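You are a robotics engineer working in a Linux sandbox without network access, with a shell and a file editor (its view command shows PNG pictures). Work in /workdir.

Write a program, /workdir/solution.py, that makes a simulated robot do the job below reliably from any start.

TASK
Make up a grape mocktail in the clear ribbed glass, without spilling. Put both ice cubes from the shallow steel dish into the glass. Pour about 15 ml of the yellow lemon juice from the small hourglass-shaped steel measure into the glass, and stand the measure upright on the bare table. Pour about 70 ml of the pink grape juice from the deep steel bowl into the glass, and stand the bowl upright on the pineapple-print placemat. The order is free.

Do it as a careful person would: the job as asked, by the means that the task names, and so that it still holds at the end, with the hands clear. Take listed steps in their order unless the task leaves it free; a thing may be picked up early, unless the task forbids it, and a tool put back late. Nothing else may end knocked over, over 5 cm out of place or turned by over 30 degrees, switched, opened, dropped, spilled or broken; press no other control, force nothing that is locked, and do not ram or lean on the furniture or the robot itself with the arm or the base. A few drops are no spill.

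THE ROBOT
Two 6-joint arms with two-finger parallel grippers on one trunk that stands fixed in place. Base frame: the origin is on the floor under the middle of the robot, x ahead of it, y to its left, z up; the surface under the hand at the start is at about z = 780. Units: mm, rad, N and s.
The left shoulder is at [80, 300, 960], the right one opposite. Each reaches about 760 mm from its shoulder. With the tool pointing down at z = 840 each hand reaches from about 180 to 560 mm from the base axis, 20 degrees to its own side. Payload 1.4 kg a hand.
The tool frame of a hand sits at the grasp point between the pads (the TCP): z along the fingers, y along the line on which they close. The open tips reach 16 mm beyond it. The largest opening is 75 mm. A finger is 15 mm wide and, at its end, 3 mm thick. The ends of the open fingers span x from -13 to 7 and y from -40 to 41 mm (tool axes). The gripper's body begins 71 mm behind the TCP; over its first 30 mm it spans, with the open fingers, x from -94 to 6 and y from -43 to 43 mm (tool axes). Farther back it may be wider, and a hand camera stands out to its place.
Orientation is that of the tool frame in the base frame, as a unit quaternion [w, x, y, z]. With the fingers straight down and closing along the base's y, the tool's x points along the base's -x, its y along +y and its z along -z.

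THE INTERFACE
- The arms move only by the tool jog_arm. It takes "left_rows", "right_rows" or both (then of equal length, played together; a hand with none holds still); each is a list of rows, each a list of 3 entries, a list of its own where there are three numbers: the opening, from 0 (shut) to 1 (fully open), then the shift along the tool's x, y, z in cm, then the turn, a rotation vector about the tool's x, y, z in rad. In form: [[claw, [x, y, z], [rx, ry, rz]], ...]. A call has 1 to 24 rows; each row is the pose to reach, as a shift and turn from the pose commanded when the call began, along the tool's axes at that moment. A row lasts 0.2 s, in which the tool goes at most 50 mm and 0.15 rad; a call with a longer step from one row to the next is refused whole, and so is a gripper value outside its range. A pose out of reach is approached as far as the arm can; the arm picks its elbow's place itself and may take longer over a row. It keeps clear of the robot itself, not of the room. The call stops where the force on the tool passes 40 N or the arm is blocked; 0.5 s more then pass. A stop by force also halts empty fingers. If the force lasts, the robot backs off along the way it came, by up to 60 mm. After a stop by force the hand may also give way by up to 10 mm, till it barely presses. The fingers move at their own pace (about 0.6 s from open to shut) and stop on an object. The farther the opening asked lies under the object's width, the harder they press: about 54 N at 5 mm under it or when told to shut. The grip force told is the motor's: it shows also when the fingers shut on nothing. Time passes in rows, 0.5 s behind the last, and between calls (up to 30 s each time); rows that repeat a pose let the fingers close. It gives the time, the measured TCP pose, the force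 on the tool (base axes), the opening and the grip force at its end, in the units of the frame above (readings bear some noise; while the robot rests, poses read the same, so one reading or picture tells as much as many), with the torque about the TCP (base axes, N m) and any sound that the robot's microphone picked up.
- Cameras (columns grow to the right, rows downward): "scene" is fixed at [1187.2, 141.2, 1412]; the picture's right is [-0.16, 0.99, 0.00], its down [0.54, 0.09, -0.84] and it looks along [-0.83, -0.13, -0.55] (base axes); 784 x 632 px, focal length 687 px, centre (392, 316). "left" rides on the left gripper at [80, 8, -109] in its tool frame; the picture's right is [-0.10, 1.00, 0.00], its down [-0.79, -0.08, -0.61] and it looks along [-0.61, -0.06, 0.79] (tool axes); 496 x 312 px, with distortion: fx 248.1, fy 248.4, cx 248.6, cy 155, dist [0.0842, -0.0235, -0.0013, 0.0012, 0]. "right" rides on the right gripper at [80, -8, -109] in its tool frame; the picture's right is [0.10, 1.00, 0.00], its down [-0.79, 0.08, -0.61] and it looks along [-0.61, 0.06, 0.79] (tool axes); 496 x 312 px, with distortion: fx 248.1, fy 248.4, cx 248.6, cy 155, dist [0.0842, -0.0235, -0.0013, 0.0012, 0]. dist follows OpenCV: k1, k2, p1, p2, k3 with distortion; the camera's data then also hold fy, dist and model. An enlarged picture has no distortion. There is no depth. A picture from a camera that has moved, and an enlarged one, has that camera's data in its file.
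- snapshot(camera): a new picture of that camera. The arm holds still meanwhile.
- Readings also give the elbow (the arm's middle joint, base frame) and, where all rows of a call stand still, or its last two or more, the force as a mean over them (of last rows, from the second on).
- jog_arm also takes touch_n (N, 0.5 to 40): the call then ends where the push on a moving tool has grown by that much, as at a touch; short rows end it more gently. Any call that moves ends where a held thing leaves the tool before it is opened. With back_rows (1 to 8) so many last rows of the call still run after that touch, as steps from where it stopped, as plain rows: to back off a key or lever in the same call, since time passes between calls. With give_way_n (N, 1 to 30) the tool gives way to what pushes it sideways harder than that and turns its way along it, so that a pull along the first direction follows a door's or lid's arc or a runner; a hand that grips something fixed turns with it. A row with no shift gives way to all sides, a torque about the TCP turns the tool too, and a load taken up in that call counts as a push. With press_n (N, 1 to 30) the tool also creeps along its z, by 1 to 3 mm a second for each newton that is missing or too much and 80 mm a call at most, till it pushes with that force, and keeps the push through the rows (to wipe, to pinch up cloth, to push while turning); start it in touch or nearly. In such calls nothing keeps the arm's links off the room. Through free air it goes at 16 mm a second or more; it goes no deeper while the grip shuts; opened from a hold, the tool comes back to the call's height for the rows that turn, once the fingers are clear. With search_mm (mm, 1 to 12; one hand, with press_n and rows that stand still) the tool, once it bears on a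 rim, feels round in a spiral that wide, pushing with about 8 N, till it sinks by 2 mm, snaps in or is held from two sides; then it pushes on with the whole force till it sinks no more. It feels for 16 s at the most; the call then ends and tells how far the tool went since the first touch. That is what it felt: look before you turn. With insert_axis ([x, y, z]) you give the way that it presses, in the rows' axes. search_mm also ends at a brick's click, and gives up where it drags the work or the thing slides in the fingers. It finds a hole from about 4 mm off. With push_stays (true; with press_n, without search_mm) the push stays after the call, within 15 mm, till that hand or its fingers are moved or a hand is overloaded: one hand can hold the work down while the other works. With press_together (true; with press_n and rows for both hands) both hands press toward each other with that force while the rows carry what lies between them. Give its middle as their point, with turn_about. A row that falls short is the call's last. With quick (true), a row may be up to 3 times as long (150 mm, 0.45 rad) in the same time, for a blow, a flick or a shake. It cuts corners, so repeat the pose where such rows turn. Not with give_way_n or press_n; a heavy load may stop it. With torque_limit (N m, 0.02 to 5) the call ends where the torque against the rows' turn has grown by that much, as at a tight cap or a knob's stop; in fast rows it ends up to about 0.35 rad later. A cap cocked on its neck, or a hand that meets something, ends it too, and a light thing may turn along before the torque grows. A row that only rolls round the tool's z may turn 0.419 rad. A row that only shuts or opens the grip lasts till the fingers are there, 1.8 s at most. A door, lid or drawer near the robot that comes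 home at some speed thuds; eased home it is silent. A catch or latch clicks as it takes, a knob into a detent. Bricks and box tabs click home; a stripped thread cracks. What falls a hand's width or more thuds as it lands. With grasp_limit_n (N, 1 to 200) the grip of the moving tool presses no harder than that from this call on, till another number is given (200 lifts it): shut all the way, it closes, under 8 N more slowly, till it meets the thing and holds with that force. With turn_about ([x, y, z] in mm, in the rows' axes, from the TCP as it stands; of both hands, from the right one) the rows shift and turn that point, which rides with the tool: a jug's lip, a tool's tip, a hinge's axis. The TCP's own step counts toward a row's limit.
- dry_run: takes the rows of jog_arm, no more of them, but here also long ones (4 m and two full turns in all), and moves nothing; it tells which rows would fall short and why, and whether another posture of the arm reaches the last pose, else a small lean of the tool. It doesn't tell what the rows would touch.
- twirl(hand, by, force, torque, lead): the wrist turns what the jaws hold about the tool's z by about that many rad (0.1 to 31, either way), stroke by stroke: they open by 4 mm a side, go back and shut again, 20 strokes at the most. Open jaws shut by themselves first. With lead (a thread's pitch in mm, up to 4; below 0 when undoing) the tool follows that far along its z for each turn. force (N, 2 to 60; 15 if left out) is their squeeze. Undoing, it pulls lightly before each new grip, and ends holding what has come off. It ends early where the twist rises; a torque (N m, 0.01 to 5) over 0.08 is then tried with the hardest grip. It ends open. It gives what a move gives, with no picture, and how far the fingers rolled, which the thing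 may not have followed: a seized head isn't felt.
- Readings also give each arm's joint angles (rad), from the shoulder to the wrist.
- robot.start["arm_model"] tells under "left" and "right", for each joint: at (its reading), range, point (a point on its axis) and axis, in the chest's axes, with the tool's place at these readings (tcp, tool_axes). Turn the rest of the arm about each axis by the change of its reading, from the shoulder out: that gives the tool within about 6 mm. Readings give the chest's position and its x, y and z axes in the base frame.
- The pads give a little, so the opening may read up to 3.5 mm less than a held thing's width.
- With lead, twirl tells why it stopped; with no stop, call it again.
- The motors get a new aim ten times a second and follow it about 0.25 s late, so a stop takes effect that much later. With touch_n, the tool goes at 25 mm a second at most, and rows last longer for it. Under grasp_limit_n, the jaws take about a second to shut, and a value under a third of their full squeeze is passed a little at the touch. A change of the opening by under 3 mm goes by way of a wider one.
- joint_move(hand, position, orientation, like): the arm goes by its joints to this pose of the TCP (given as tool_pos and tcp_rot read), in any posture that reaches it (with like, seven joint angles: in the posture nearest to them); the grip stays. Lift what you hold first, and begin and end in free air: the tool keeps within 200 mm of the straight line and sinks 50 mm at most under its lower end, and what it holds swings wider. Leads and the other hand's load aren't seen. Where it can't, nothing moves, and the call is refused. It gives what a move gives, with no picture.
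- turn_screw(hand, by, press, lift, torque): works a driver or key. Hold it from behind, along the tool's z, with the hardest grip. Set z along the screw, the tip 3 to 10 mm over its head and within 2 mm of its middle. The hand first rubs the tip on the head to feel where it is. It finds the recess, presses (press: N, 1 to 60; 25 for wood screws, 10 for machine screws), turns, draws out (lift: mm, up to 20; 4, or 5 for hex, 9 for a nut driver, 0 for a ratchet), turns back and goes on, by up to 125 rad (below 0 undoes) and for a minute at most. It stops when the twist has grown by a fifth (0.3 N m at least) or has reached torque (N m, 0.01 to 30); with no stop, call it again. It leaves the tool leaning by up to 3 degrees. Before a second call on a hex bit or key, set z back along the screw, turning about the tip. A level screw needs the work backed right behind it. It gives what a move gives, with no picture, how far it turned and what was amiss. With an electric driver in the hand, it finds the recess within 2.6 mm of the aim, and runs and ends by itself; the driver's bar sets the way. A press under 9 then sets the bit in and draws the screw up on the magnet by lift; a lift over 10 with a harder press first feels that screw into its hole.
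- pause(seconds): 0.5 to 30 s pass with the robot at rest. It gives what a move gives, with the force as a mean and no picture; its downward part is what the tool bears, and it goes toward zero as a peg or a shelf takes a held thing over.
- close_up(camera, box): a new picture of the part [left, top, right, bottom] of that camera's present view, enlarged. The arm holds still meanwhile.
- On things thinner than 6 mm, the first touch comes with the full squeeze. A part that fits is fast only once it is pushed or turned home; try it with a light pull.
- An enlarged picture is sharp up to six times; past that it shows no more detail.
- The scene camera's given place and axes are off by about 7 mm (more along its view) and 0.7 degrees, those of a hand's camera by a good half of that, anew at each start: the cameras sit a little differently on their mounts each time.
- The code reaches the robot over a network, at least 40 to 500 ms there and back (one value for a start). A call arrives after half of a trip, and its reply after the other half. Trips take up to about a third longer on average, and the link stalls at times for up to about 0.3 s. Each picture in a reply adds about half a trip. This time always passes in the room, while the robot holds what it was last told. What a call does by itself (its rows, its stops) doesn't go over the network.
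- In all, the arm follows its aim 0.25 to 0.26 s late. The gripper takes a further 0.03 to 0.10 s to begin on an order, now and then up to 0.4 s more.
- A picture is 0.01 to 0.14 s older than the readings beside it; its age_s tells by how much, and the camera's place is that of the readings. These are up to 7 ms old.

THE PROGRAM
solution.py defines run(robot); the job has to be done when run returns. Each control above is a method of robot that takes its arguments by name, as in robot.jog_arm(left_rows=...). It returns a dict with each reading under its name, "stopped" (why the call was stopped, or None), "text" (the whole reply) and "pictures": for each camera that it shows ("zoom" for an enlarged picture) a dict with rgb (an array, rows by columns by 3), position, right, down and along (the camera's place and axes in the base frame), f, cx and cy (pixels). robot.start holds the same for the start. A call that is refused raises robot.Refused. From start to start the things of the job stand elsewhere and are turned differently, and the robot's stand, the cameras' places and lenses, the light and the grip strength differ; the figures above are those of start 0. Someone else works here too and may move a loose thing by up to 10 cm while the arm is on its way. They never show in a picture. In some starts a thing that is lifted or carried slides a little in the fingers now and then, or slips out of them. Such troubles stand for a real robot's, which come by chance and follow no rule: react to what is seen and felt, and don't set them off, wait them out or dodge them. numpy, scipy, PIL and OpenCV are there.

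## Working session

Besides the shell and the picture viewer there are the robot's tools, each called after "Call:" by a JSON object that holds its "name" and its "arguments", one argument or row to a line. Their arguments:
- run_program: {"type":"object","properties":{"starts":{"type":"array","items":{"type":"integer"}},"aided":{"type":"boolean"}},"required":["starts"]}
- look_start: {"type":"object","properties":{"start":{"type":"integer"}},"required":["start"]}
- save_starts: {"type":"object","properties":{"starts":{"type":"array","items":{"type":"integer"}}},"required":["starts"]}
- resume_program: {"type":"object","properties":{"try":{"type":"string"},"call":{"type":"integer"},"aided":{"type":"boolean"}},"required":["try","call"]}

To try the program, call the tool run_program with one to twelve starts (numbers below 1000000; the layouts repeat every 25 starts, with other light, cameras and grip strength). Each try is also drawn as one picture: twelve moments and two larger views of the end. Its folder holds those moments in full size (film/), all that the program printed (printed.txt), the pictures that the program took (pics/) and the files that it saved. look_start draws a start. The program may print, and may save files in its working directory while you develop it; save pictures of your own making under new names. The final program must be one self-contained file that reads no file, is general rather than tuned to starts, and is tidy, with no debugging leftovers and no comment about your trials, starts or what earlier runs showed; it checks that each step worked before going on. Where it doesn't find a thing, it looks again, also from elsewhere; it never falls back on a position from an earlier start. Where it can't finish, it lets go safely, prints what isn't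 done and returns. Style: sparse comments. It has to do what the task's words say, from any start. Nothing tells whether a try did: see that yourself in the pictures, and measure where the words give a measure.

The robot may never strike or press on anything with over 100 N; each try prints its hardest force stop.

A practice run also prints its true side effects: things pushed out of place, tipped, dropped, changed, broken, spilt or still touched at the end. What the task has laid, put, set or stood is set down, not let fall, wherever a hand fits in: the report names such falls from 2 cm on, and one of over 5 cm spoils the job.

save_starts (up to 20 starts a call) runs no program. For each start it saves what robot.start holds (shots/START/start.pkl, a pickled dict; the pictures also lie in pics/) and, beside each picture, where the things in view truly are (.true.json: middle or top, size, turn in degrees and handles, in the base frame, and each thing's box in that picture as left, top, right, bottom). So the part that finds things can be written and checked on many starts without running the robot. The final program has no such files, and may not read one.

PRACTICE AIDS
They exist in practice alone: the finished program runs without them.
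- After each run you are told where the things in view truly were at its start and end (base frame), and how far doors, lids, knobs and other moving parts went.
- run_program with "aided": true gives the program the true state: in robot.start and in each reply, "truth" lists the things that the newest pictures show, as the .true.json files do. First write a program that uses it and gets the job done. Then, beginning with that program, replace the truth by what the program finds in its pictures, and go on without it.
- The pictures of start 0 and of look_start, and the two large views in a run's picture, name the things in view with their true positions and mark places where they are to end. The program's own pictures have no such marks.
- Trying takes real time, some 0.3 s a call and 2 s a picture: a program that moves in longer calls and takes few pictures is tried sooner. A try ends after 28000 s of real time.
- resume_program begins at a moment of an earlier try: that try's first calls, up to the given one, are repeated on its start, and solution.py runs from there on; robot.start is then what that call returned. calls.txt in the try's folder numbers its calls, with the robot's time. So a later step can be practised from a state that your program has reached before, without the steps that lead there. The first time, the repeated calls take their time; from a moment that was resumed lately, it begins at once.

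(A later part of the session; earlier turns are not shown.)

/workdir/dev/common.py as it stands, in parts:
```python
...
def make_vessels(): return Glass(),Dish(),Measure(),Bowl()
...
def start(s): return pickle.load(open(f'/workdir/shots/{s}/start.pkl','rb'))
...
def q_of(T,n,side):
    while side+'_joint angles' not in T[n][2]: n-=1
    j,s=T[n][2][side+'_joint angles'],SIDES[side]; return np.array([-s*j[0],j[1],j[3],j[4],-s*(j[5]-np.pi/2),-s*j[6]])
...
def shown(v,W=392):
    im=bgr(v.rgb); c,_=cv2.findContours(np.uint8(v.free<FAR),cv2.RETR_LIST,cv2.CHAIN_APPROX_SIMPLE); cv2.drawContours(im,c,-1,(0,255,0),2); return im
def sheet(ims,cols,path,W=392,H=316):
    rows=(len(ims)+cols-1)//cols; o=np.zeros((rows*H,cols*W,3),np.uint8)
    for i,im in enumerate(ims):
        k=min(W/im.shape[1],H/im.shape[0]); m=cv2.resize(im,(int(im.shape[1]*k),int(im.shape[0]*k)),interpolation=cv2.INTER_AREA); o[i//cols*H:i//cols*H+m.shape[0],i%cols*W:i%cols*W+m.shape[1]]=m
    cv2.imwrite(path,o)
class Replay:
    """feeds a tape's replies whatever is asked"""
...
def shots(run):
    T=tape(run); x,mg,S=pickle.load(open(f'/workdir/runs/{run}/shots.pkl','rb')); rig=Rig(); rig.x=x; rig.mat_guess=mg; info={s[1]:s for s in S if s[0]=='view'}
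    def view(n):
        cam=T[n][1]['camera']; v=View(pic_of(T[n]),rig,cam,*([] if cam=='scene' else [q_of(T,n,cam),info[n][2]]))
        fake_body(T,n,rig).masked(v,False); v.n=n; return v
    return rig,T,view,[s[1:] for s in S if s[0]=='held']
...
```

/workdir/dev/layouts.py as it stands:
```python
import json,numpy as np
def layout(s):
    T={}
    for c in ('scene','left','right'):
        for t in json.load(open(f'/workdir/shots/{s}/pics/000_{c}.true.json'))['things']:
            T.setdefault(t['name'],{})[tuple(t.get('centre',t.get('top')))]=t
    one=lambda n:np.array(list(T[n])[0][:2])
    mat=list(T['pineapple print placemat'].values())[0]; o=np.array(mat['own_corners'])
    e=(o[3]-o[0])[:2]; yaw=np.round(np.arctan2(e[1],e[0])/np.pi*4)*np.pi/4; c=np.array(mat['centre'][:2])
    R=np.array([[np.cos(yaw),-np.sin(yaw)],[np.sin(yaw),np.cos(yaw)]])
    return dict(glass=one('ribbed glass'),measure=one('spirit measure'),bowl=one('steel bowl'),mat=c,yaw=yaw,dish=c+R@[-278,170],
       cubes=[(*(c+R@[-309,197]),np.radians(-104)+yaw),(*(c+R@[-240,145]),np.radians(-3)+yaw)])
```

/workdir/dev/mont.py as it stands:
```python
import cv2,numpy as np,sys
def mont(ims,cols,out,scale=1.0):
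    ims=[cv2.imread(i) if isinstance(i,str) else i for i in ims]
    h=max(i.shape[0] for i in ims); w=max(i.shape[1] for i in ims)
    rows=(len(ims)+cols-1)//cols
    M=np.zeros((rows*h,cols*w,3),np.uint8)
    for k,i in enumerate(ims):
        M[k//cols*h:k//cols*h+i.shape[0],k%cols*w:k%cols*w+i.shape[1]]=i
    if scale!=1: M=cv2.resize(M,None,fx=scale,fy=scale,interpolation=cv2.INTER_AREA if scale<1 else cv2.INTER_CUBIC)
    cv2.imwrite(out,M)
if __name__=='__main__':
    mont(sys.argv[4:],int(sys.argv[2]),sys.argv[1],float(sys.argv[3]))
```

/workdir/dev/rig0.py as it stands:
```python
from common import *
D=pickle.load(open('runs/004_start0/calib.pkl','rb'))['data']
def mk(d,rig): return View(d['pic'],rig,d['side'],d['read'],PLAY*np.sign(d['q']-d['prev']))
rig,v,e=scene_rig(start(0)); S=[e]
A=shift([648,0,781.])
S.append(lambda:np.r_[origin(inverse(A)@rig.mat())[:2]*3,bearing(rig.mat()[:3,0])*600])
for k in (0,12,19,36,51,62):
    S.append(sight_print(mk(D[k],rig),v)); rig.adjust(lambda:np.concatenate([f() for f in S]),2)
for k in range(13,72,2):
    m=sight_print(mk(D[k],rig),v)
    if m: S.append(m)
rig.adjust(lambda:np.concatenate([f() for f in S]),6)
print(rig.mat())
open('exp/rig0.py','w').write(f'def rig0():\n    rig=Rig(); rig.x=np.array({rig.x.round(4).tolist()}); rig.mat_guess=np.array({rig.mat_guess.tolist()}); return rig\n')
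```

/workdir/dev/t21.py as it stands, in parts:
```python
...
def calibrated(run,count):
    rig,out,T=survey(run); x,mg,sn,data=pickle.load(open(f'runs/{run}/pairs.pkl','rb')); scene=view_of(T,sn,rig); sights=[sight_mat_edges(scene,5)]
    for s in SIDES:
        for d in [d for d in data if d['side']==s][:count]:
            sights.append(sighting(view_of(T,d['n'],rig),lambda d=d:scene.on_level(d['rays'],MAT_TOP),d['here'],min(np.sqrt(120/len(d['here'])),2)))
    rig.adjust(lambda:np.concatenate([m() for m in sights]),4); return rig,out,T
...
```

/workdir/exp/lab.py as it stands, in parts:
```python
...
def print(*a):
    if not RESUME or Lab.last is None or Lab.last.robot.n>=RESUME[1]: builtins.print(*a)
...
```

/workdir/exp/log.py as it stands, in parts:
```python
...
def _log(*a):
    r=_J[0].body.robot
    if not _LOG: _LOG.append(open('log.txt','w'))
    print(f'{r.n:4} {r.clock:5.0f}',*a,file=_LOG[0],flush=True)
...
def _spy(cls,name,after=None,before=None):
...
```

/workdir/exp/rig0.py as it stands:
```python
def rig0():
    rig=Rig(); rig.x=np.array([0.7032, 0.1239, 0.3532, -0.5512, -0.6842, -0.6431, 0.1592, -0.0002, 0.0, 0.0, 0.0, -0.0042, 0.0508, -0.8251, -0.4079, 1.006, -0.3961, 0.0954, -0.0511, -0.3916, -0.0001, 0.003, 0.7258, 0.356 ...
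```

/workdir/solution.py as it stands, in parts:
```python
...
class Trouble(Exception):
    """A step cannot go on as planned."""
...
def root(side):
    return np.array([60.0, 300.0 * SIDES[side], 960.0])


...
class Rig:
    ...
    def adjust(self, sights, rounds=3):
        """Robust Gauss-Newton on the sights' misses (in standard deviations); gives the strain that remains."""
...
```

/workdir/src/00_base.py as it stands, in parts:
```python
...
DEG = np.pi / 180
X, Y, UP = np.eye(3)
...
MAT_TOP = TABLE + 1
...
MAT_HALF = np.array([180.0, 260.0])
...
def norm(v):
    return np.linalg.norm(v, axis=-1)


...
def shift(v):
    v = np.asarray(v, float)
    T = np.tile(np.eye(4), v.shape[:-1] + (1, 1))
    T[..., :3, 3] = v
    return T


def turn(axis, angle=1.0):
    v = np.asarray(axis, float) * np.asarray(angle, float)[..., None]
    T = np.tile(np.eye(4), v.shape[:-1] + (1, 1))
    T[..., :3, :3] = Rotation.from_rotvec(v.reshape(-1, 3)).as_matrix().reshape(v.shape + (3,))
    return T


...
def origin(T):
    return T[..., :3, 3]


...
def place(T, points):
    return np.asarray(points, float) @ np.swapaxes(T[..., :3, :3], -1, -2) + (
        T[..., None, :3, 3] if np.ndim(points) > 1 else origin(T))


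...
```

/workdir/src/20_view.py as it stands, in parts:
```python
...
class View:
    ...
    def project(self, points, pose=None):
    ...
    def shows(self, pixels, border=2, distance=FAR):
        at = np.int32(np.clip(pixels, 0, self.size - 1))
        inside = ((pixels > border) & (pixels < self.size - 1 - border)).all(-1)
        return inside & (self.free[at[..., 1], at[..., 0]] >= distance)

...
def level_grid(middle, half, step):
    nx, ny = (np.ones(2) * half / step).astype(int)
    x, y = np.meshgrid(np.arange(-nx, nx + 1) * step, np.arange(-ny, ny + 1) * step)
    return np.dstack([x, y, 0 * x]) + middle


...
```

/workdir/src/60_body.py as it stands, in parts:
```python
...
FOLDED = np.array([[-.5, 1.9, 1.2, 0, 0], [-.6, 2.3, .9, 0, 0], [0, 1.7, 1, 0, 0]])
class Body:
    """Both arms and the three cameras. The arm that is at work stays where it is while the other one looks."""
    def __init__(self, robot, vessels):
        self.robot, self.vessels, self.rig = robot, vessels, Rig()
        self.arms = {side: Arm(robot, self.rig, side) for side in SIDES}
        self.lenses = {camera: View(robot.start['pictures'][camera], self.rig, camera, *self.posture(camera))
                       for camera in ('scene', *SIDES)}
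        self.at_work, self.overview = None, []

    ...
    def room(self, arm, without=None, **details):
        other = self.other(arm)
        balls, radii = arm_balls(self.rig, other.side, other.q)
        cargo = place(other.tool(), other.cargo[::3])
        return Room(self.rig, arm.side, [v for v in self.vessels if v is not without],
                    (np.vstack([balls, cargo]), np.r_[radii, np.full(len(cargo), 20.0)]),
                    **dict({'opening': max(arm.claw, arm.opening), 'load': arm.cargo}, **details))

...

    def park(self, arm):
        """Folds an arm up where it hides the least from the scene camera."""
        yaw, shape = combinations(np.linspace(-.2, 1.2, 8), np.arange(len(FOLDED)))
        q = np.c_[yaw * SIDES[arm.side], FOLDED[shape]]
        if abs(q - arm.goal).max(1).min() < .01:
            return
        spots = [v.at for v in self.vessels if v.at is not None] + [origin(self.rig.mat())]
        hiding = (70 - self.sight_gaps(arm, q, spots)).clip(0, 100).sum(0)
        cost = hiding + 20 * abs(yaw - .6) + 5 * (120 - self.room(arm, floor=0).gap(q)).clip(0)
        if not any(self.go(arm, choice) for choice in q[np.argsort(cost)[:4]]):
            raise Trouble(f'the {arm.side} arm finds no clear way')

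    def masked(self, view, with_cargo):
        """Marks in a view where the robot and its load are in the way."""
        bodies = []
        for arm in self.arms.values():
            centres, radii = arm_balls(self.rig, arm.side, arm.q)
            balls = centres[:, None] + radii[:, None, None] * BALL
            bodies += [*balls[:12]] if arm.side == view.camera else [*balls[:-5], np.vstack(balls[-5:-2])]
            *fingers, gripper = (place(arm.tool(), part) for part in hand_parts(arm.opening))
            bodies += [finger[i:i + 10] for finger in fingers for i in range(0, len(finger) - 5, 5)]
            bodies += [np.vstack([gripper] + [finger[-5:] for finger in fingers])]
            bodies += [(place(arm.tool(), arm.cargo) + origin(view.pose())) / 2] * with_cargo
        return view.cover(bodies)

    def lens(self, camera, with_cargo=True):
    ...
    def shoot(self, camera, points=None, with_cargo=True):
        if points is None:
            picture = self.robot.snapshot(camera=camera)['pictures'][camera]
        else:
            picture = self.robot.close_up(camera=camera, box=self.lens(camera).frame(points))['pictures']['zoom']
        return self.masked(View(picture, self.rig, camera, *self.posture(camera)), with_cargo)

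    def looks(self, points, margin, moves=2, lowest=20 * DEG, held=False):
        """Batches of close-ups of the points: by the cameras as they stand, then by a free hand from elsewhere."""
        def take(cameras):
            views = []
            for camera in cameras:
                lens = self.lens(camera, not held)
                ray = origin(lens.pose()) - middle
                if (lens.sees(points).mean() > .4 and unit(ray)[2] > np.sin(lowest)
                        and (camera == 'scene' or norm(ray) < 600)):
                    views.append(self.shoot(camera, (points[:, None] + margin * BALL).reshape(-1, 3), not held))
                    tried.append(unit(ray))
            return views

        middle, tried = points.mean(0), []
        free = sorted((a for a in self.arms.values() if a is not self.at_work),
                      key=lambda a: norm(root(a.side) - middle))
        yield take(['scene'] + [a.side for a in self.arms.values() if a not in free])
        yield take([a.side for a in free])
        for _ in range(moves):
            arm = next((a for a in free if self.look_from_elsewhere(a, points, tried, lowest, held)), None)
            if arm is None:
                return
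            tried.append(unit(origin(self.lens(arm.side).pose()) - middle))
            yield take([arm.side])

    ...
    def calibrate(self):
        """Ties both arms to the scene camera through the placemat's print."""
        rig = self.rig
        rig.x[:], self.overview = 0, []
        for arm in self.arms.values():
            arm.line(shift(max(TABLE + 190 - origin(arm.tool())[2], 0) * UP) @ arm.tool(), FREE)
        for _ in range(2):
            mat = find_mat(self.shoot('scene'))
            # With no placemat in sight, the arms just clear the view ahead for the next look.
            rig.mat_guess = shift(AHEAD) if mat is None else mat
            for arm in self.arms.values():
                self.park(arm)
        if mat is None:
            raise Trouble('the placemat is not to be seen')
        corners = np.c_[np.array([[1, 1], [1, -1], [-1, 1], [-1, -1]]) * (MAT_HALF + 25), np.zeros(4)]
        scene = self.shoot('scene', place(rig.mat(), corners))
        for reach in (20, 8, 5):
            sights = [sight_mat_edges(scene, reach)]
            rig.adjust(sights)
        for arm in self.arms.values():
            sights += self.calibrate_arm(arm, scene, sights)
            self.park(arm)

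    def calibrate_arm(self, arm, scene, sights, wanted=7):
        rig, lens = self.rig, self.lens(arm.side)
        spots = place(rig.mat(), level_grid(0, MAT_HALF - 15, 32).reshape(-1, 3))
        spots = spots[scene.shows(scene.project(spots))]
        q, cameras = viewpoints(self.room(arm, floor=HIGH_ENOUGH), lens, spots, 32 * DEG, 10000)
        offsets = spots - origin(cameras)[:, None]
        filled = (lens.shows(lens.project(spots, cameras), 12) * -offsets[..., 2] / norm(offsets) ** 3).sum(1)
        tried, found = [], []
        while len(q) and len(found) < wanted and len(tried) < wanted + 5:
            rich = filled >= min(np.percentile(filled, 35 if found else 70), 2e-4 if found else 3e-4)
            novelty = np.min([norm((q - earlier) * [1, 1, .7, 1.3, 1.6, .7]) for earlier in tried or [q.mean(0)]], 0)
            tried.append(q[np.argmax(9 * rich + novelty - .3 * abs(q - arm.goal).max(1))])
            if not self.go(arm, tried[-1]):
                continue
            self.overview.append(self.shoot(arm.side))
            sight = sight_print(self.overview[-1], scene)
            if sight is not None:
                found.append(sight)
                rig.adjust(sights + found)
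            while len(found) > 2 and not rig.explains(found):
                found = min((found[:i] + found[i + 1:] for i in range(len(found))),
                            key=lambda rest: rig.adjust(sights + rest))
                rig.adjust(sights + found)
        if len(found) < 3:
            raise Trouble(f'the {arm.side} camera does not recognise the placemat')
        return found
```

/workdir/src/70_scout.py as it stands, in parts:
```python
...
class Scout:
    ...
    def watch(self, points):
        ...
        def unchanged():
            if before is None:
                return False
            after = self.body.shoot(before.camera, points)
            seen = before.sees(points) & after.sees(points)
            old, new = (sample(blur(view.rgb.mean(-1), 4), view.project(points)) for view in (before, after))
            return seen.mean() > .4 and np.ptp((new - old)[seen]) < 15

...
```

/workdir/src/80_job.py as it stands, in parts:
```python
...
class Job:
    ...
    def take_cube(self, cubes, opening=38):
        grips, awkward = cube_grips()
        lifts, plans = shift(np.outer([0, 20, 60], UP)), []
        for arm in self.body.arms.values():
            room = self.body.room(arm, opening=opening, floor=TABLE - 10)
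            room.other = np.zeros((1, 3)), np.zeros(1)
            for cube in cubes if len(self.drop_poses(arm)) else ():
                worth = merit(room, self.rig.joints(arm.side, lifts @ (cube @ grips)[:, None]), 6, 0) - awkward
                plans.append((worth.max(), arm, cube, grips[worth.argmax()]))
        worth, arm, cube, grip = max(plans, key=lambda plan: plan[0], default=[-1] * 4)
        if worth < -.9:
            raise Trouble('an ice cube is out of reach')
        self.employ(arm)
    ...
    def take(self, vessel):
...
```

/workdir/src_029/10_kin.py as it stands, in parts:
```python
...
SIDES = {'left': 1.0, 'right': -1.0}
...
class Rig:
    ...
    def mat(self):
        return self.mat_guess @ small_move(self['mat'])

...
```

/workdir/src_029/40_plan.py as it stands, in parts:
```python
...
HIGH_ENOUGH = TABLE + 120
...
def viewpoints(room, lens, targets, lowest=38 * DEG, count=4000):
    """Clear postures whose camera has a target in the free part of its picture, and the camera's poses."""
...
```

Call:
{"name": "run_program", "arguments": {
  "starts": [51,57,63,64,65,66],
  "aided": true
}}

```text
start 51: the program ran to its end; ended at 262 s after 152 calls; force stops 0; side effects: none; picture: runs/030_start51/film.png
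truly, at the start (base frame, mm): ice cube middle [389.0, 147.0, 792.0], turned -104.0 degrees; ribbed glass middle [425.0, -120.0, 838.0], turned -104.0 degrees; ice cube middle [458.0, 95.0, 792.0], turned -3.0 degrees; spirit measure middle [407.0, -205.0, 824.0], turned 161.0 degrees; dark wooden table top [720.0, -50.0, 780.0], turned -90.0 degrees; steel bowl middle [780.0, -54.0, 812.0], turned -134.0 degrees; pineapple print placemat middle [698.0, -50.0, 781.0], its own corners [[518.0, 210.0, 781.0], [518.0, -310.0, 781.0], [878.0, -310.0, 781.0], [878.0, 210.0, 781.0]], 100% lying open; black grape middle [560.0, 341.0, 791.0], turned 67.0 degrees; black grape middle [565.0, 314.0, 790.0], turned -174.0 degrees; black grape middle [574.0, 290.0, 791.0], turned -83.0 degrees; ice dish middle [420.0, 120.0, 798.0], turned -90.0 degrees; black grape middle [578.0, 357.0, 790.0], turned 144.0 degrees; black grape middle [606.0, 286.0, 791.0], turned 39.0 degrees; black grape middle [607.0, 319.0, 791.0], turned 119.0 degrees; black grape middle [605.0, 345.0, 790.0], turned -19.0 degrees; grape dish middle [610.0, 325.0, 798.0], turned -90.0 degrees
truly, at the end (base frame, mm): ribbed glass middle [425.0, -120.0, 838.0], turned -104.0 degrees; spirit measure middle [407.0, -205.0, 824.0], turned 161.0 degrees; steel bowl middle [780.0, -54.0, 812.0], turned -134.0 degrees; pineapple print placemat middle [698.0, -50.0, 781.0], its own corners [[518.0, 210.0, 781.0], [518.0, -310.0, 781.0], [878.0, -310.0, 781.0], [878.0, 210.0, 781.0]], 100% lying open; lemon half middle [575.0, -595.0, 813.0], turned -90.0 degrees; grape dish middle [610.0, 325.0, 798.0], turned -90.0 degrees; lemon half middle [610.0, -665.0, 811.0], turned 10.0 degrees; lemon half middle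 [665.0, -600.0, 814.0], turned -40.0 degrees; mint sprig middle [564.0, -756.0, 799.0], turned -105.0 degrees; wooden board middle [630.0, -680.0, 788.0], turned -90.0 degrees; ice dish middle [419.0, 120.0, 798.0], turned -90.0 degrees
truly, parts that move: kitchen scale tare button slides from 0 (shut) to 2 (open) mm: -0 at the start, -0 to -0 on the way, -0 at the end; blender speed dial turns from 0 (shut) to 120 (open) degrees: 0 at the start, 0 to 0 on the way, 0 at the end; blender paddle turns from 0 (shut) to 180 (open) degrees: -0 at the start, -0 to -0 on the way, -0 at the end
90 no drop 2 441; ['scene'] True
105 drop 45 441; 134 no drop 2 441; ['scene'] True
145 drop 20 441;

start 57: the program ran to its end; ended at 279 s after 151 calls; force stops 0; side effects: none; picture: runs/030_start57/film.png
truly, at the start (base frame, mm): ice cube middle [389.0, 147.0, 792.0], turned -104.0 degrees; ribbed glass middle [409.0, -108.0, 838.0], turned -79.0 degrees; ice cube middle [458.0, 95.0, 792.0], turned -3.0 degrees; spirit measure middle [485.0, -209.0, 824.0], turned 116.0 degrees; dark wooden table top [720.0, -50.0, 780.0], turned -90.0 degrees; steel bowl middle [654.0, -70.0, 812.0], turned 156.0 degrees; pineapple print placemat middle [698.0, -50.0, 781.0], its own corners [[518.0, 210.0, 781.0], [518.0, -310.0, 781.0], [878.0, -310.0, 781.0], [878.0, 210.0, 781.0]], 100% lying open; black grape middle [560.0, 341.0, 791.0], turned 67.0 degrees; black grape middle [565.0, 314.0, 790.0], turned -174.0 degrees; black grape middle [574.0, 290.0, 791.0], turned -83.0 degrees; ice dish middle [420.0, 120.0, 798.0], turned -90.0 degrees; black grape middle [578.0, 357.0, 790.0], turned 144.0 degrees; black grape middle [606.0, 286.0, 791.0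], turned 39.0 degrees; black grape middle [607.0, 319.0, 791.0], turned 119.0 degrees; black grape middle [605.0, 345.0, 790.0], turned -19.0 degrees; grape dish middle [610.0, 325.0, 798.0], turned -90.0 degrees
truly, at the end (base frame, mm): ribbed glass middle [409.0, -108.0, 838.0], turned -79.0 degrees; spirit measure middle [485.0, -209.0, 824.0], turned 116.0 degrees; dark wooden table top [720.0, -50.0, 780.0], turned -90.0 degrees; steel bowl middle [654.0, -70.0, 812.0], turned 156.0 degrees; pineapple print placemat middle [698.0, -50.0, 781.0], its own corners [[518.0, 210.0, 781.0], [518.0, -310.0, 781.0], [878.0, -310.0, 781.0], [878.0, 210.0, 781.0]], 100% lying open; lemon half middle [575.0, -595.0, 813.0], turned -90.0 degrees; lemon half middle [610.0, -665.0, 811.0], turned 10.0 degrees; lemon half middle [665.0, -600.0, 814.0], turned -40.0 degrees; mint sprig middle [564.0, -756.0, 799.0], turned -105.0 degrees; wooden board middle [630.0, -680.0, 788.0], turned -90.0 degrees; ice dish middle [420.0, 120.0, 798.0], turned -90.0 degrees
truly, parts that move: kitchen scale tare button slides from 0 (shut) to 2 (open) mm: -0 at the start, -0 to -0 on the way, -0 at the end; blender speed dial turns from 0 (shut) to 120 (open) degrees: 0 at the start, 0 to 0 on the way, 0 at the end
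90 no drop 1 441; ['scene'] True
100 drop 59 441; 136 no drop 2 441; ['scene'] True
144 drop 94 441;

start 63: the program ran to its end; ended at 278 s after 151 calls; force stops 0; side effects: none; picture: runs/030_start63/film.png
truly, at the start (base frame, mm): ice cube middle [661.0, 253.0, 792.0], turned -149.0 degrees; ribbed glass middle [514.0, 117.0, 838.0], turned 79.0 degrees; ice cube middle [674.0, 168.0, 792.0], turned -48.0 degrees; spirit measure middle [443.0, -35.0, 824.0], turned 109.0 degrees; dark wooden table top [757.0, -120.0, 780.0], turned -135.0 degrees; steel bowl middle [631.0, -123.0, 812.0], turned 56.0 degrees; pineapple print placemat middle [741.0, -105.0, 781.0], its own corners [[798.0, 206.0, 781.0], [430.0, -161.0, 781.0], [684.0, -416.0, 781.0], [1052.0, -48.0, 781.0]], 100% lying open; lemon half middle [269.0, -403.0, 813.0], turned -135.0 degrees; lemon half middle [329.0, -470.0, 814.0], turned -85.0 degrees; lemon half middle [244.0, -477.0, 811.0], turned -35.0 degrees; right table drawer middle [351.0, -153.0, 679.0], slid to 0.0 (shut 0.0, open 320.0); wooden board middle [247.0, -502.0, 788.0], turned -135.0 degrees; wooden muddler middle [583.0, -481.0, 796.0], turned -131.0 degrees; ice dish middle [665.0, 212.0, 798.0], turned -135.0 degrees; mint sprig middle [147.0, -510.0, 799.0], turned -150.0 degrees; bar spoon middle [781.0, -371.0, 784.0], turned -135.0 degrees
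truly, at the end (base frame, mm): ribbed glass middle [514.0, 117.0, 838.0], turned 79.0 degrees; ice cube middle [506.0, 111.0, 827.0], turned 114.0 degrees; spirit measure middle [443.0, -35.0, 824.0], turned 109.0 degrees; dark wooden table top [757.0, -120.0, 780.0], turned -135.0 degrees; steel bowl middle [631.0, -123.0, 812.0], turned 56.0 degrees; pineapple print placemat middle [741.0, -105.0, 781.0], its own corners [[798.0, 206.0, 781.0], [430.0, -161.0, 781.0], [684.0, -416.0, 781.0], [1052.0, -48.0, 781.0]], 100% lying open; lemon half middle [329.0, -470.0, 814.0], turned -85.0 degrees; lid middle [311.0, -693.0, 990.0], turned -135.0 degrees; lemon half middle [244.0, -477.0, 811.0], turned -35.0 degrees; lemon half middle [269.0, -403.0, 813.0], turned -135.0 degrees; wooden board middle [247.0, -502.0, 788.0], turned -135.0 degrees; soda water bottle middle [311.0, -693.0, 886.0], turned -135.0 degrees; lemon reamer middle [435.0, -605.0, 817.0], turned -135.0 degrees; mint sprig middle [147.0, -510.0, 799.0], turned -150.0 degrees; lid middle [403.0, -799.0, 1008.0], turned -135.0 degrees; wooden muddler middle [583.0, -481.0, 796.0], turned -131.0 degrees
truly, parts that move: right table drawer slides from 0 (shut) to 320 (open) mm: 0 at the start, 0 to 0 on the way, 0 at the end; left table drawer slides from 0 (shut) to 320 (open) mm: 0 at the start, 0 to 0 on the way, 0 at the end
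94 no drop 2 441; ['scene'] True
104 drop 138 441; 137 no drop 2 441; ['scene'] True
145 drop 239 441;

start 64: the program ran to its end; ended at 276 s after 182 calls; force stops 0; side effects: none; picture: runs/030_start64/film.png
truly, at the start (base frame, mm): ice cube middle [389.0, 47.0, 792.0], turned -104.0 degrees; ribbed glass middle [366.0, -195.0, 838.0], turned 168.0 degrees; ice cube middle [458.0, -5.0, 792.0], turned -3.0 degrees; spirit measure middle [424.0, -412.0, 824.0], turned -36.0 degrees; dark wooden table top [720.0, -150.0, 780.0], turned -90.0 degrees; steel bowl middle [694.0, -16.0, 812.0], turned 108.0 degrees; pineapple print placemat middle [698.0, -150.0, 781.0], its own corners [[518.0, 110.0, 781.0], [518.0, -410.0, 781.0], [878.0, -410.0, 781.0], [878.0, 110.0, 781.0]], 100% lying open; black grape middle [560.0, 241.0, 791.0], turned 67.0 degrees; kitchen scale tare button middle [544.0, 415.0, 799.0], slid to -0.0 (shut 0.0, open 2.0); black grape middle [578.0, 257.0, 790.0], turned 144.0 degrees; black grape middle [565.0, 214.0, 790.0], turned -174.0 degrees; sugar spoon middle [608.0, 338.0, 784.0], turned 2.0 degrees; black grape middle [600.0, 272.0, 790.0], turned 12.0 degrees; black grape middle [574.0, 190.0, 791.0], turned -83.0 degrees; black grape middle [605.0, 245.0, 790.0], turned -19.0 degrees; grape dish middle [610.0, 225.0, 798.0], turned -90.0 degrees
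truly, at the end (base frame, mm): ice cube middle [366.0, -192.0, 804.0], turned -174.0 degrees; ribbed glass middle [366.0, -195.0, 838.0], turned 168.0 degrees; ice cube middle [370.0, -192.0, 828.0], turned -134.0 degrees; spirit measure middle [424.0, -412.0, 824.0], turned -36.0 degrees; dark wooden table top [720.0, -150.0, 780.0], turned -90.0 degrees; steel bowl middle [694.0, -16.0, 812.0], turned 108.0 degrees; pineapple print placemat middle [698.0, -150.0, 781.0], its own corners [[518.0, 110.0, 781.0], [518.0, -410.0, 781.0], [878.0, -410.0, 781.0], [878.0, 110.0, 781.0]], 100% lying open; kitchen scale tare button middle [544.0, 415.0, 799.0], slid to -0.0 (shut 0.0, open 2.0); kitchen scale middle [630.0, 470.0, 789.0], turned -90.0 degrees; lemon half middle [575.0, -695.0, 813.0], turned -90.0 degrees; sugar spoon middle [608.0, 338.0, 784.0], turned 2.0 degrees; black grape middle [560.0, 241.0, 791.0], turned 67.0 degrees; black grape middle [578.0, 257.0, 790.0], turned 144.0 degrees; black grape middle [600.0, 272.0, 790.0], turned 12.0 degrees; black grape middle [565.0, 214.0, 790.0], turned -174.0 degrees; black grape middle [605.0, 245.0, 790.0], turned -19.0 degrees
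truly, parts that move: kitchen scale tare button slides from 0 (shut) to 2 (open) mm: -0 at the start, -0 to -0 on the way, -0 at the end
95 no drop 2 441; ['scene'] True
104 drop 118 441; 126 !! take_cube the right arm was stopped in row 8 (right hand): the held thing left the tool; the commanded pose is now the m
163 no drop 2 441; ['scene'] True
173 drop 177 441;

start 65: the program ran to its end; ended at 210 s after 141 calls; force stops 0; side effects: none; picture: runs/030_start65/film.png
truly, at the start (base frame, mm): ice cube middle [389.0, 247.0, 792.0], turned -104.0 degrees; ribbed glass middle [410.0, 61.0, 838.0], turned -2.0 degrees; ice cube middle [458.0, 195.0, 792.0], turned -3.0 degrees; spirit measure middle [328.0, -111.0, 824.0], turned 32.0 degrees; dark wooden table top [720.0, 50.0, 780.0], turned -90.0 degrees; steel bowl middle [622.0, -80.0, 812.0], turned 149.0 degrees; pineapple print placemat middle [698.0, 50.0, 781.0], its own corners [[518.0, 310.0, 781.0], [518.0, -210.0, 781.0], [878.0, -210.0, 781.0], [878.0, 310.0, 781.0]], 100% lying open; ice dish middle [420.0, 220.0, 798.0], turned -90.0 degrees; black grape middle [574.0, 390.0, 791.0], turned -83.0 degrees; black grape middle [565.0, 414.0, 790.0], turned -174.0 degrees; black grape middle [560.0, 441.0, 791.0], turned 67.0 degrees; black grape middle [606.0, 386.0, 791.0], turned 39.0 degrees; black grape middle [578.0, 457.0, 790.0], turned 144.0 degrees; black grape middle [607.0, 419.0, 791.0], turned 119.0 degrees; grape dish middle [610.0, 425.0, 798.0], turned -90.0 degrees; black grape middle [605.0, 445.0, 790.0], turned -19.0 degrees
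truly, at the end (base frame, mm): ribbed glass middle [410.0, 61.0, 838.0], turned -2.0 degrees; spirit measure middle [328.0, -111.0, 824.0], turned 32.0 degrees; dark wooden table top [720.0, 50.0, 780.0], turned -90.0 degrees; steel bowl middle [622.0, -80.0, 812.0], turned 149.0 degrees; pineapple print placemat middle [698.0, 50.0, 781.0], its own corners [[518.0, 310.0, 781.0], [518.0, -210.0, 781.0], [878.0, -210.0, 781.0], [878.0, 310.0, 781.0]], 100% lying open; lemon half middle [575.0, -495.0, 813.0], turned -90.0 degrees; black grape middle [560.0, 441.0, 791.0], turned 67.0 degrees; kitchen scale tare button middle [544.0, 615.0, 799.0], slid to -0.0 (shut 0.0, open 2.0); black grape middle [565.0, 414.0, 790.0], turned -174.0 degrees; black grape middle [578.0, 457.0, 790.0], turned 144.0 degrees; black grape middle [574.0, 390.0, 791.0], turned -83.0 degrees; lemon half middle [610.0, -565.0, 811.0], turned 10.0 degrees; black grape middle [600.0, 472.0, 790.0], turned 12.0 degrees; mint sprig middle [564.0, -656.0, 799.0], turned -105.0 degrees; sugar spoon middle [608.0, 538.0, 784.0], turned 2.0 degrees; black grape middle [605.0, 445.0, 790.0], turned -19.0 degrees
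truly, parts that move: kitchen scale tare button slides from 0 (shut) to 2 (open) mm: -0 at the start, -0 to -0 on the way, -0 at the end
87 no drop 2 441; ['scene'] True
95 drop 158 441; 127 no drop 2 441; ['scene'] True
135 drop 155 441;

start 66: the program ran to its end; ended at 23 s after 24 calls; force stops 0; side effects: none; picture: runs/030_start66/film.png
truly, at the start (base frame, mm): ice cube middle [379.0, -101.0, 792.0], turned -149.0 degrees; ribbed glass middle [206.0, -234.0, 838.0], turned -89.0 degrees; ice cube middle [391.0, -186.0, 792.0], turned -48.0 degrees; spirit measure middle [16.0, -500.0, 824.0], turned 58.0 degrees; dark wooden table top [474.0, -474.0, 780.0], turned -135.0 degrees; steel bowl middle [595.0, -421.0, 812.0], turned 52.0 degrees; pineapple print placemat middle [458.0, -458.0, 781.0], its own corners [[515.0, -147.0, 781.0], [147.0, -515.0, 781.0], [402.0, -769.0, 781.0], [769.0, -402.0, 781.0]], 100% lying open; ice dish middle [382.0, -141.0, 798.0], turned -135.0 degrees; black grape middle [611.0, -130.0, 791.0], turned -128.0 degrees; black grape middle [631.0, -156.0, 791.0], turned -6.0 degrees; black grape middle [622.0, -106.0, 790.0], turned 141.0 degrees; black grape middle [664.0, -165.0, 790.0], turned -107.0 degrees; black grape middle [655.0, -133.0, 791.0], turned 74.0 degrees; grape dish middle [661.0, -131.0, 798.0], turned -135.0 degrees; left table drawer middle [507.0, -68.0, 679.0], slid to 0.0 (shut 0.0, open 320.0); black grape middle [690.0, -169.0, 790.0], turned 5.0 degrees
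truly, at the end (base frame, mm): ice cube middle [379.0, -101.0, 792.0], turned -149.0 degrees; ribbed glass middle [206.0, -234.0, 838.0], turned -89.0 degrees; spirit measure middle [16.0, -500.0, 824.0], turned 58.0 degrees; dark wooden table top [474.0, -474.0, 780.0], turned -135.0 degrees; steel bowl middle [595.0, -421.0, 812.0], turned 52.0 degrees; pineapple print placemat middle [458.0, -458.0, 781.0], its own corners [[515.0, -147.0, 781.0], [147.0, -515.0, 781.0], [402.0, -769.0, 781.0], [769.0, -402.0, 781.0]], 100% lying open; ice dish middle [382.0, -141.0, 798.0], turned -135.0 degrees; black grape middle [611.0, -130.0, 791.0], turned -128.0 degrees; black grape middle [631.0, -156.0, 791.0], turned -6.0 degrees; black grape middle [622.0, -106.0, 790.0], turned 141.0 degrees; black grape middle [654.0, -185.0, 791.0], turned 170.0 degrees; black grape middle [655.0, -133.0, 791.0], turned 74.0 degrees; black grape middle [664.0, -165.0, 790.0], turned -107.0 degrees; black grape middle [637.0, -85.0, 791.0], turned 22.0 degrees; grape dish middle [661.0, -131.0, 798.0], turned -135.0 degrees; black grape middle [680.0, -141.0, 791.0], turned -89.0 degrees
truly, parts that move: left table drawer slides from 0 (shut) to 320 (open) mm: 0 at the start, 0 to 0 on the way, 0 at the end
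8 !! calibrate the left camera does not recognise the placemat
13 !! calibrate the left camera does not recognise the placemat
19 !! calibrate the left camera does not recognise the placemat
24 !! calibrate the left camera does not recognise the placemat
Nothing is done: the left camera does not recognise the placemat.
```

```bash
cd /workdir && export OMP_NUM_THREADS=1; sed -i 's/np.ptp((new - old)\[seen\]) < 15/np.ptp((new - old)[seen]) < 8/' src/70_scout.py; cut -c1-40 runs/030_start66/calls.txt | head -14 | tr '\n' ';'; echo; ls runs | grep -E 'start(16|41)$'; for r in $(ls runs | grep -E 'start(16|41)$'); do [ -f runs/$r/log.txt ] && { echo $r; grep -E "calibrated|above|elsewhere|==" runs/$r/log.txt | awk '{printf "%s %s %s %s; ", $1,$3,$4,($3=="above"?$6:$5)}' | cut -c1-900; echo; }; done
cat > dev/t54.py <<'E'
from common import *
class R:
    class Refused(Exception): pass
for s in range(25):
    r=R(); r.start=start(s); b=Body(r,make_vessels()); L=layout(s); b.rig.mat_guess=shift([*L['mat'],MAT_TOP])@turn(UP,L['yaw']); o=[]
    for a in b.arms.values(): a.q=a.goal=np.r_[.6*SIDES[a.side],FOLDED[0]]
    sc=b.lenses['scene']; spots=place(b.rig.mat(),level_grid(0,MAT_HALF-15,32).reshape(-1,3)); spots=spots[sc.shows(sc.project(spots))]
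    for a in b.arms.values():
        lens=b.lens(a.side)
        for STEADY_ELBOW in (.85,.5):
            q,cameras=viewpoints(b.room(a,floor=HIGH_ENOUGH),lens,spots,32*DEG,10000) if 1 else 0
            off=spots-origin(cameras)[:,None]; f=(lens.shows(lens.project(spots,cameras),12)*-off[...,2]/norm(off)**3).sum(1)
            o.append(f'{a.side[0]}{STEADY_ELBOW} {len(q)}/{(f>2e-4).sum()}')
    print(s,*o,flush=True)
E
python dev/t54.py
```

```text
1 1.9 s jog_arm;2 3.1 s jog_arm;3 4.6 s jog_arm;4 4.8 s snapshot;5 7.5 s jog_arm;6 9.4 s jog_arm;7 9.6 s snapshot;8 10.3 s close_up;9 11.7 s jog_arm;10 12.8 s jog_arm;11 12.9 s snapshot;12 13.6 s snapshot;13 14.3 s close_up;14 15.7 s jog_arm;
014_start16
015_start41
019_start16
019_start16
40 calibrated chi 16; 43 elsewhere right True; 47 elsewhere right True; 50 elsewhere right True; 54 elsewhere right True; 58 elsewhere right True; 59 == add_ice ; 62 elsewhere right True; 63 == take_cube ; 67 above 0 right; 75 == drop_cube ; 81 above 0 right; 90 elsewhere right True; 91 == take_cube ; 96 above 0 right; 106 == drop_cube ; 112 above 0 right; 121 elsewhere right True; 122 == add_juice measure; 124 == take measure; 127 above 0 right; 136 == pour measure; 144 above 0 right; 145 elsewhere left False; 148 elsewhere left False; 154 elsewhere left False; 157 elsewhere left False; 158 == stand measure; 161 above 0 right; 173 == add_juice bowl; 175 == take bowl; 181 above 0 right; 193 == pour bowl; 199 above 0 right; 216 == stand bowl; 220 above 0 right; 232 == add_ice ; 232 == add_juice measure; 233 == add_juice bowl; 

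0 l0.85 212/157 l0.5 212/157 r0.85 184/145 r0.5 184/145
1 l0.85 133/72 l0.5 133/72 r0.85 166/125 r0.5 166/125
2 l0.85 116/71 l0.5 116/71 r0.85 129/103 r0.5 129/103
3 l0.85 147/106 l0.5 147/106 r0.85 225/175 r0.5 225/175
4 l0.85 210/126 l0.5 210/126 r0.85 115/66 r0.5 115/66
5 l0.85 185/141 l0.5 185/141 r0.85 60/43 r0.5 60/43
6 l0.85 296/227 l0.5 296/227 r0.85 69/47 r0.5 69/47
7 l0.85 124/88 l0.5 124/88 r0.85 130/97 r0.5 130/97
8 l0.85 188/127 l0.5 188/127 r0.85 222/171 r0.5 222/171
9 l0.85 155/98 l0.5 155/98 r0.85 149/93 r0.5 149/93
10 l0.85 126/85 l0.5 126/85 r0.85 152/116 r0.5 152/116
11 l0.85 190/146 l0.5 190/146 r0.85 168/129 r0.5 168/129
12 l0.85 115/88 l0.5 115/88 r0.85 124/95 r0.5 124/95
13 l0.85 60/27 l0.5 60/27 r0.85 169/105 r0.5 169/105
14 l0.85 88/58 l0.5 88/58 r0.85 197/152 r0.5 197/152
15 l0.85 161/125 l0.5 161/125 r0.85 91/65 r0.5 91/65
16 l0.85 9/7 l0.5 9/7 r0.85 525/421 r0.5 525/421
17 l0.85 148/105 l0.5 148/105 r0.85 226/178 r0.5 226/178
18 l0.85 85/56 l0.5 85/56 r0.85 72/46 r0.5 72/46
19 l0.85 74/52 l0.5 74/52 r0.85 182/141 r0.5 182/141
20 l0.85 121/82 l0.5 121/82 r0.85 142/108 r0.5 142/108
21 l0.85 72/48 l0.5 72/48 r0.85 163/122 r0.5 163/122
22 l0.85 207/149 l0.5 207/149 r0.85 65/40 r0.5 65/40
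23 l0.85 143/78 l0.5 143/78 r0.85 71/41 r0.5 71/41
24 l0.85 121/80 l0.5 121/80 r0.85 151/116 r0.5 151/116
```

```bash
cd /workdir && export OMP_NUM_THREADS=1; cat > dev/t55.py <<'E'
import common
from common import *
class R:
    class Refused(Exception): pass
r=Replay('030_start66'); b=Body(r,make_vessels()); L=layout(16); b.rig.mat_guess=shift([*L['mat'],MAT_TOP])@turn(UP,L['yaw'])
rig,T,view,H=shots('030_start66'); sc=view(8); print(origin(rig.mat()),q_of(T,8,'left'),q_of(T,8,'right'))
for a in b.arms.values(): a.q=a.goal=q_of(T,8,a.side)
spots=place(rig.mat(),level_grid(0,MAT_HALF-15,32).reshape(-1,3)); print(len(spots)); spots=spots[sc.shows(sc.project(spots))]; print(len(spots))
a=b.arms['left']; lens=b.lens('left')
for e in (.85,.7,.5):
  for n in (10000,100000):
    common.STEADY_ELBOW=e; t=time.time()
    q,cameras=viewpoints(b.room(a,floor=HIGH_ENOUGH),lens,spots,32*DEG,n)
    off=spots-origin(cameras)[:,None]; f=(lens.shows(lens.project(spots,cameras),12)*-off[...,2]/norm(off)**3).sum(1)
    print(e,n,len(q),(f>2e-4).sum(),q.std(0) if len(q) else '',round(time.time()-t,1))
sheet([shown(view(7)),shown(sc)],2,'/workdir/view/a.png',588,474)
E
python dev/t55.py
```

```text
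[ 448.25 -459.17  781.  ] [ 0.6 -0.   1.7  1.   0.   0. ] [0.2  0.   1.7  1.   0.01 0.01]
165
143
0.85 10000 0 0  0.1
0.85 100000 7 0 [0.21 0.2  0.37 0.31 0.19 1.49] 0.6
0.7 10000 0 0  0.0
0.7 100000 7 0 [0.21 0.2  0.37 0.31 0.19 1.49] 0.5
0.5 10000 0 0  0.0
0.5 100000 7 0 [0.21 0.2  0.37 0.31 0.19 1.49] 0.5
```

View /workdir/view/a.png

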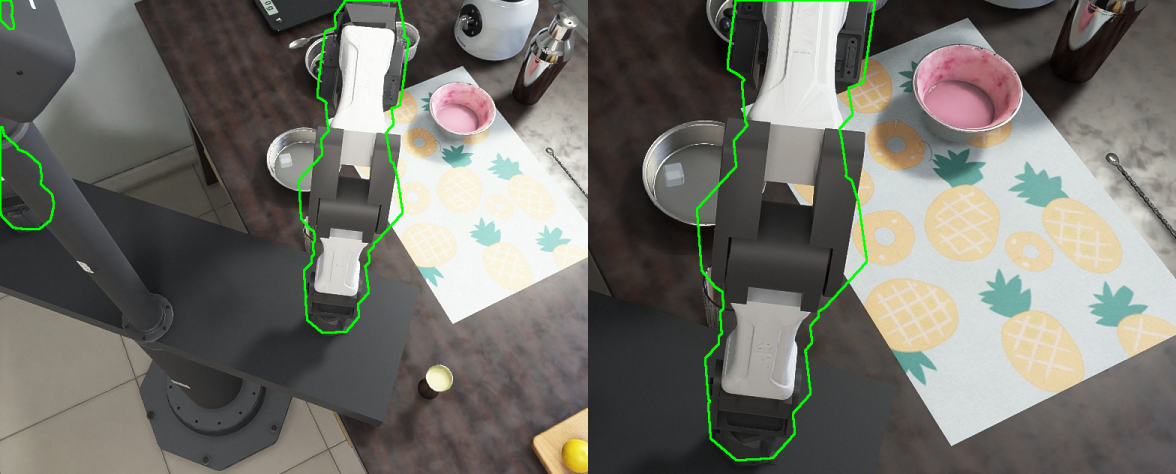

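```bash
cd /workdir && export OMP_NUM_THREADS=1; python - <<'E'
def sub(p,a,b):
    s=open(p).read(); assert s.count(a)==1,(p,a,s.count(a)); open(p,'w').write(s.replace(a,b))
B='src/60_body.py'
sub(B,"self.at_work, self.overview = None, []","self.at_work, self.calibrated, self.overview = None, [], []")
sub(B,"def park(self, arm):","def park(self, arm, spots=None):")
sub(B,"""        if abs(q - arm.goal).max(1).min() < .01:
            return
        spots = [v.at for v in self.vessels if v.at is not None] + [origin(self.rig.mat())]
""","""        if spots is None:
            if abs(q - arm.goal).max(1).min() < .01:
                return
            spots = [v.at for v in self.vessels if v.at is not None] + [origin(self.rig.mat())]
""")
sub(B,"""        free = sorted((a for a in self.arms.values() if a is not self.at_work),
                      key=lambda a: norm(root(a.side) - middle))
        yield take(['scene'] + [a.side for a in self.arms.values() if a not in free])
""","""        free = sorted((a for a in self.calibrated if a is not self.at_work), key=lambda a: norm(root(a.side) - middle))
        yield take(['scene'] + [a.side for a in self.calibrated if a not in free])
""")
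sub(B,'''"""Ties both arms to the scene camera through the placemat's print."""''','''"""Ties the arms to the scene camera through the placemat's print; an arm that can't see it stays parked."""''')
sub(B,"rig.x[:], self.overview = 0, []","rig.x[:], self.calibrated, self.overview = 0, [], []")
sub(B,"""        corners = np.c_[np.array([[1, 1], [1, -1], [-1, 1], [-1, -1]]) * (MAT_HALF + 25), np.zeros(4)]
        scene = self.shoot('scene', place(rig.mat(), corners))
""","""        scene = self.shoot_mat()
""")
sub(B,"""        for arm in self.arms.values():
            sights += self.calibrate_arm(arm, scene, sights)
            self.park(arm)

    def calibrate_arm(self, arm, scene, sights, wanted=7):
        rig, lens = self.rig, self.lens(arm.side)
        spots = place(rig.mat(), level_grid(0, MAT_HALF - 15, 32).reshape(-1, 3))
        spots = spots[scene.shows(scene.project(spots))]
        q, cameras = viewpoints(self.room(arm, floor=HIGH_ENOUGH), lens, spots, 32 * DEG, 10000)
""","""        for arm in sorted(self.arms.values(), key=lambda a: norm(root(a.side) - origin(mat))):
            found = self.calibrate_arm(arm, sights)
            if len(found) >= 3:
                sights += found
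                self.calibrated.append(arm)
            rig.adjust(sights)
            self.park(arm)
        if not self.calibrated:
            raise Trouble('neither hand camera recognises the placemat')

    def shoot_mat(self):
        corners = np.c_[np.array([[1, 1], [1, -1], [-1, 1], [-1, -1]]) * (MAT_HALF + 25), np.zeros(4)]
        return self.shoot('scene', place(self.rig.mat(), corners))

    def calibrate_arm(self, arm, sights, wanted=7):
        rig = self.rig
        spots = place(rig.mat(), level_grid(0, MAT_HALF - 15, 32).reshape(-1, 3))
        for either in self.arms.values():
            self.park(either, spots[np.argsort(norm(spots - root(arm.side)))[:40:8]])
        scene, lens = self.shoot_mat(), self.lens(arm.side)
        spots = spots[scene.shows(scene.project(spots))]
        q, cameras = (a[:200] for a in viewpoints(self.room(arm, floor=HIGH_ENOUGH), lens, spots, 32 * DEG, 80000))
""")
sub(B,"""        if len(found) < 3:
            raise Trouble(f'the {arm.side} camera does not recognise the placemat')
""","")
J='src/80_job.py'
sub(J,"""        for arm in self.body.arms.values():
            room = self.body.room(arm, opening=opening""","""        for arm in self.body.calibrated:
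            room = self.body.room(arm, opening=opening""")
sub(J,"""        for arm in self.body.arms.values():
            for grip, way""","""        for arm in self.body.calibrated:
            for grip, way""")
open('exp/log.py','a').write("_spy(Body,'calibrate_arm',lambda o,s,a,*r:_log('arm',a.side,'found',len(o),'shots',len(s.overview)))\n")
E
cat src/*.py > solution.py; python dev/lint.py; ./build.sh exp/log.py; python -c "import solution"
```

```text
undefined set()
unused set()
unknown attrs set()
long [] 1811
```

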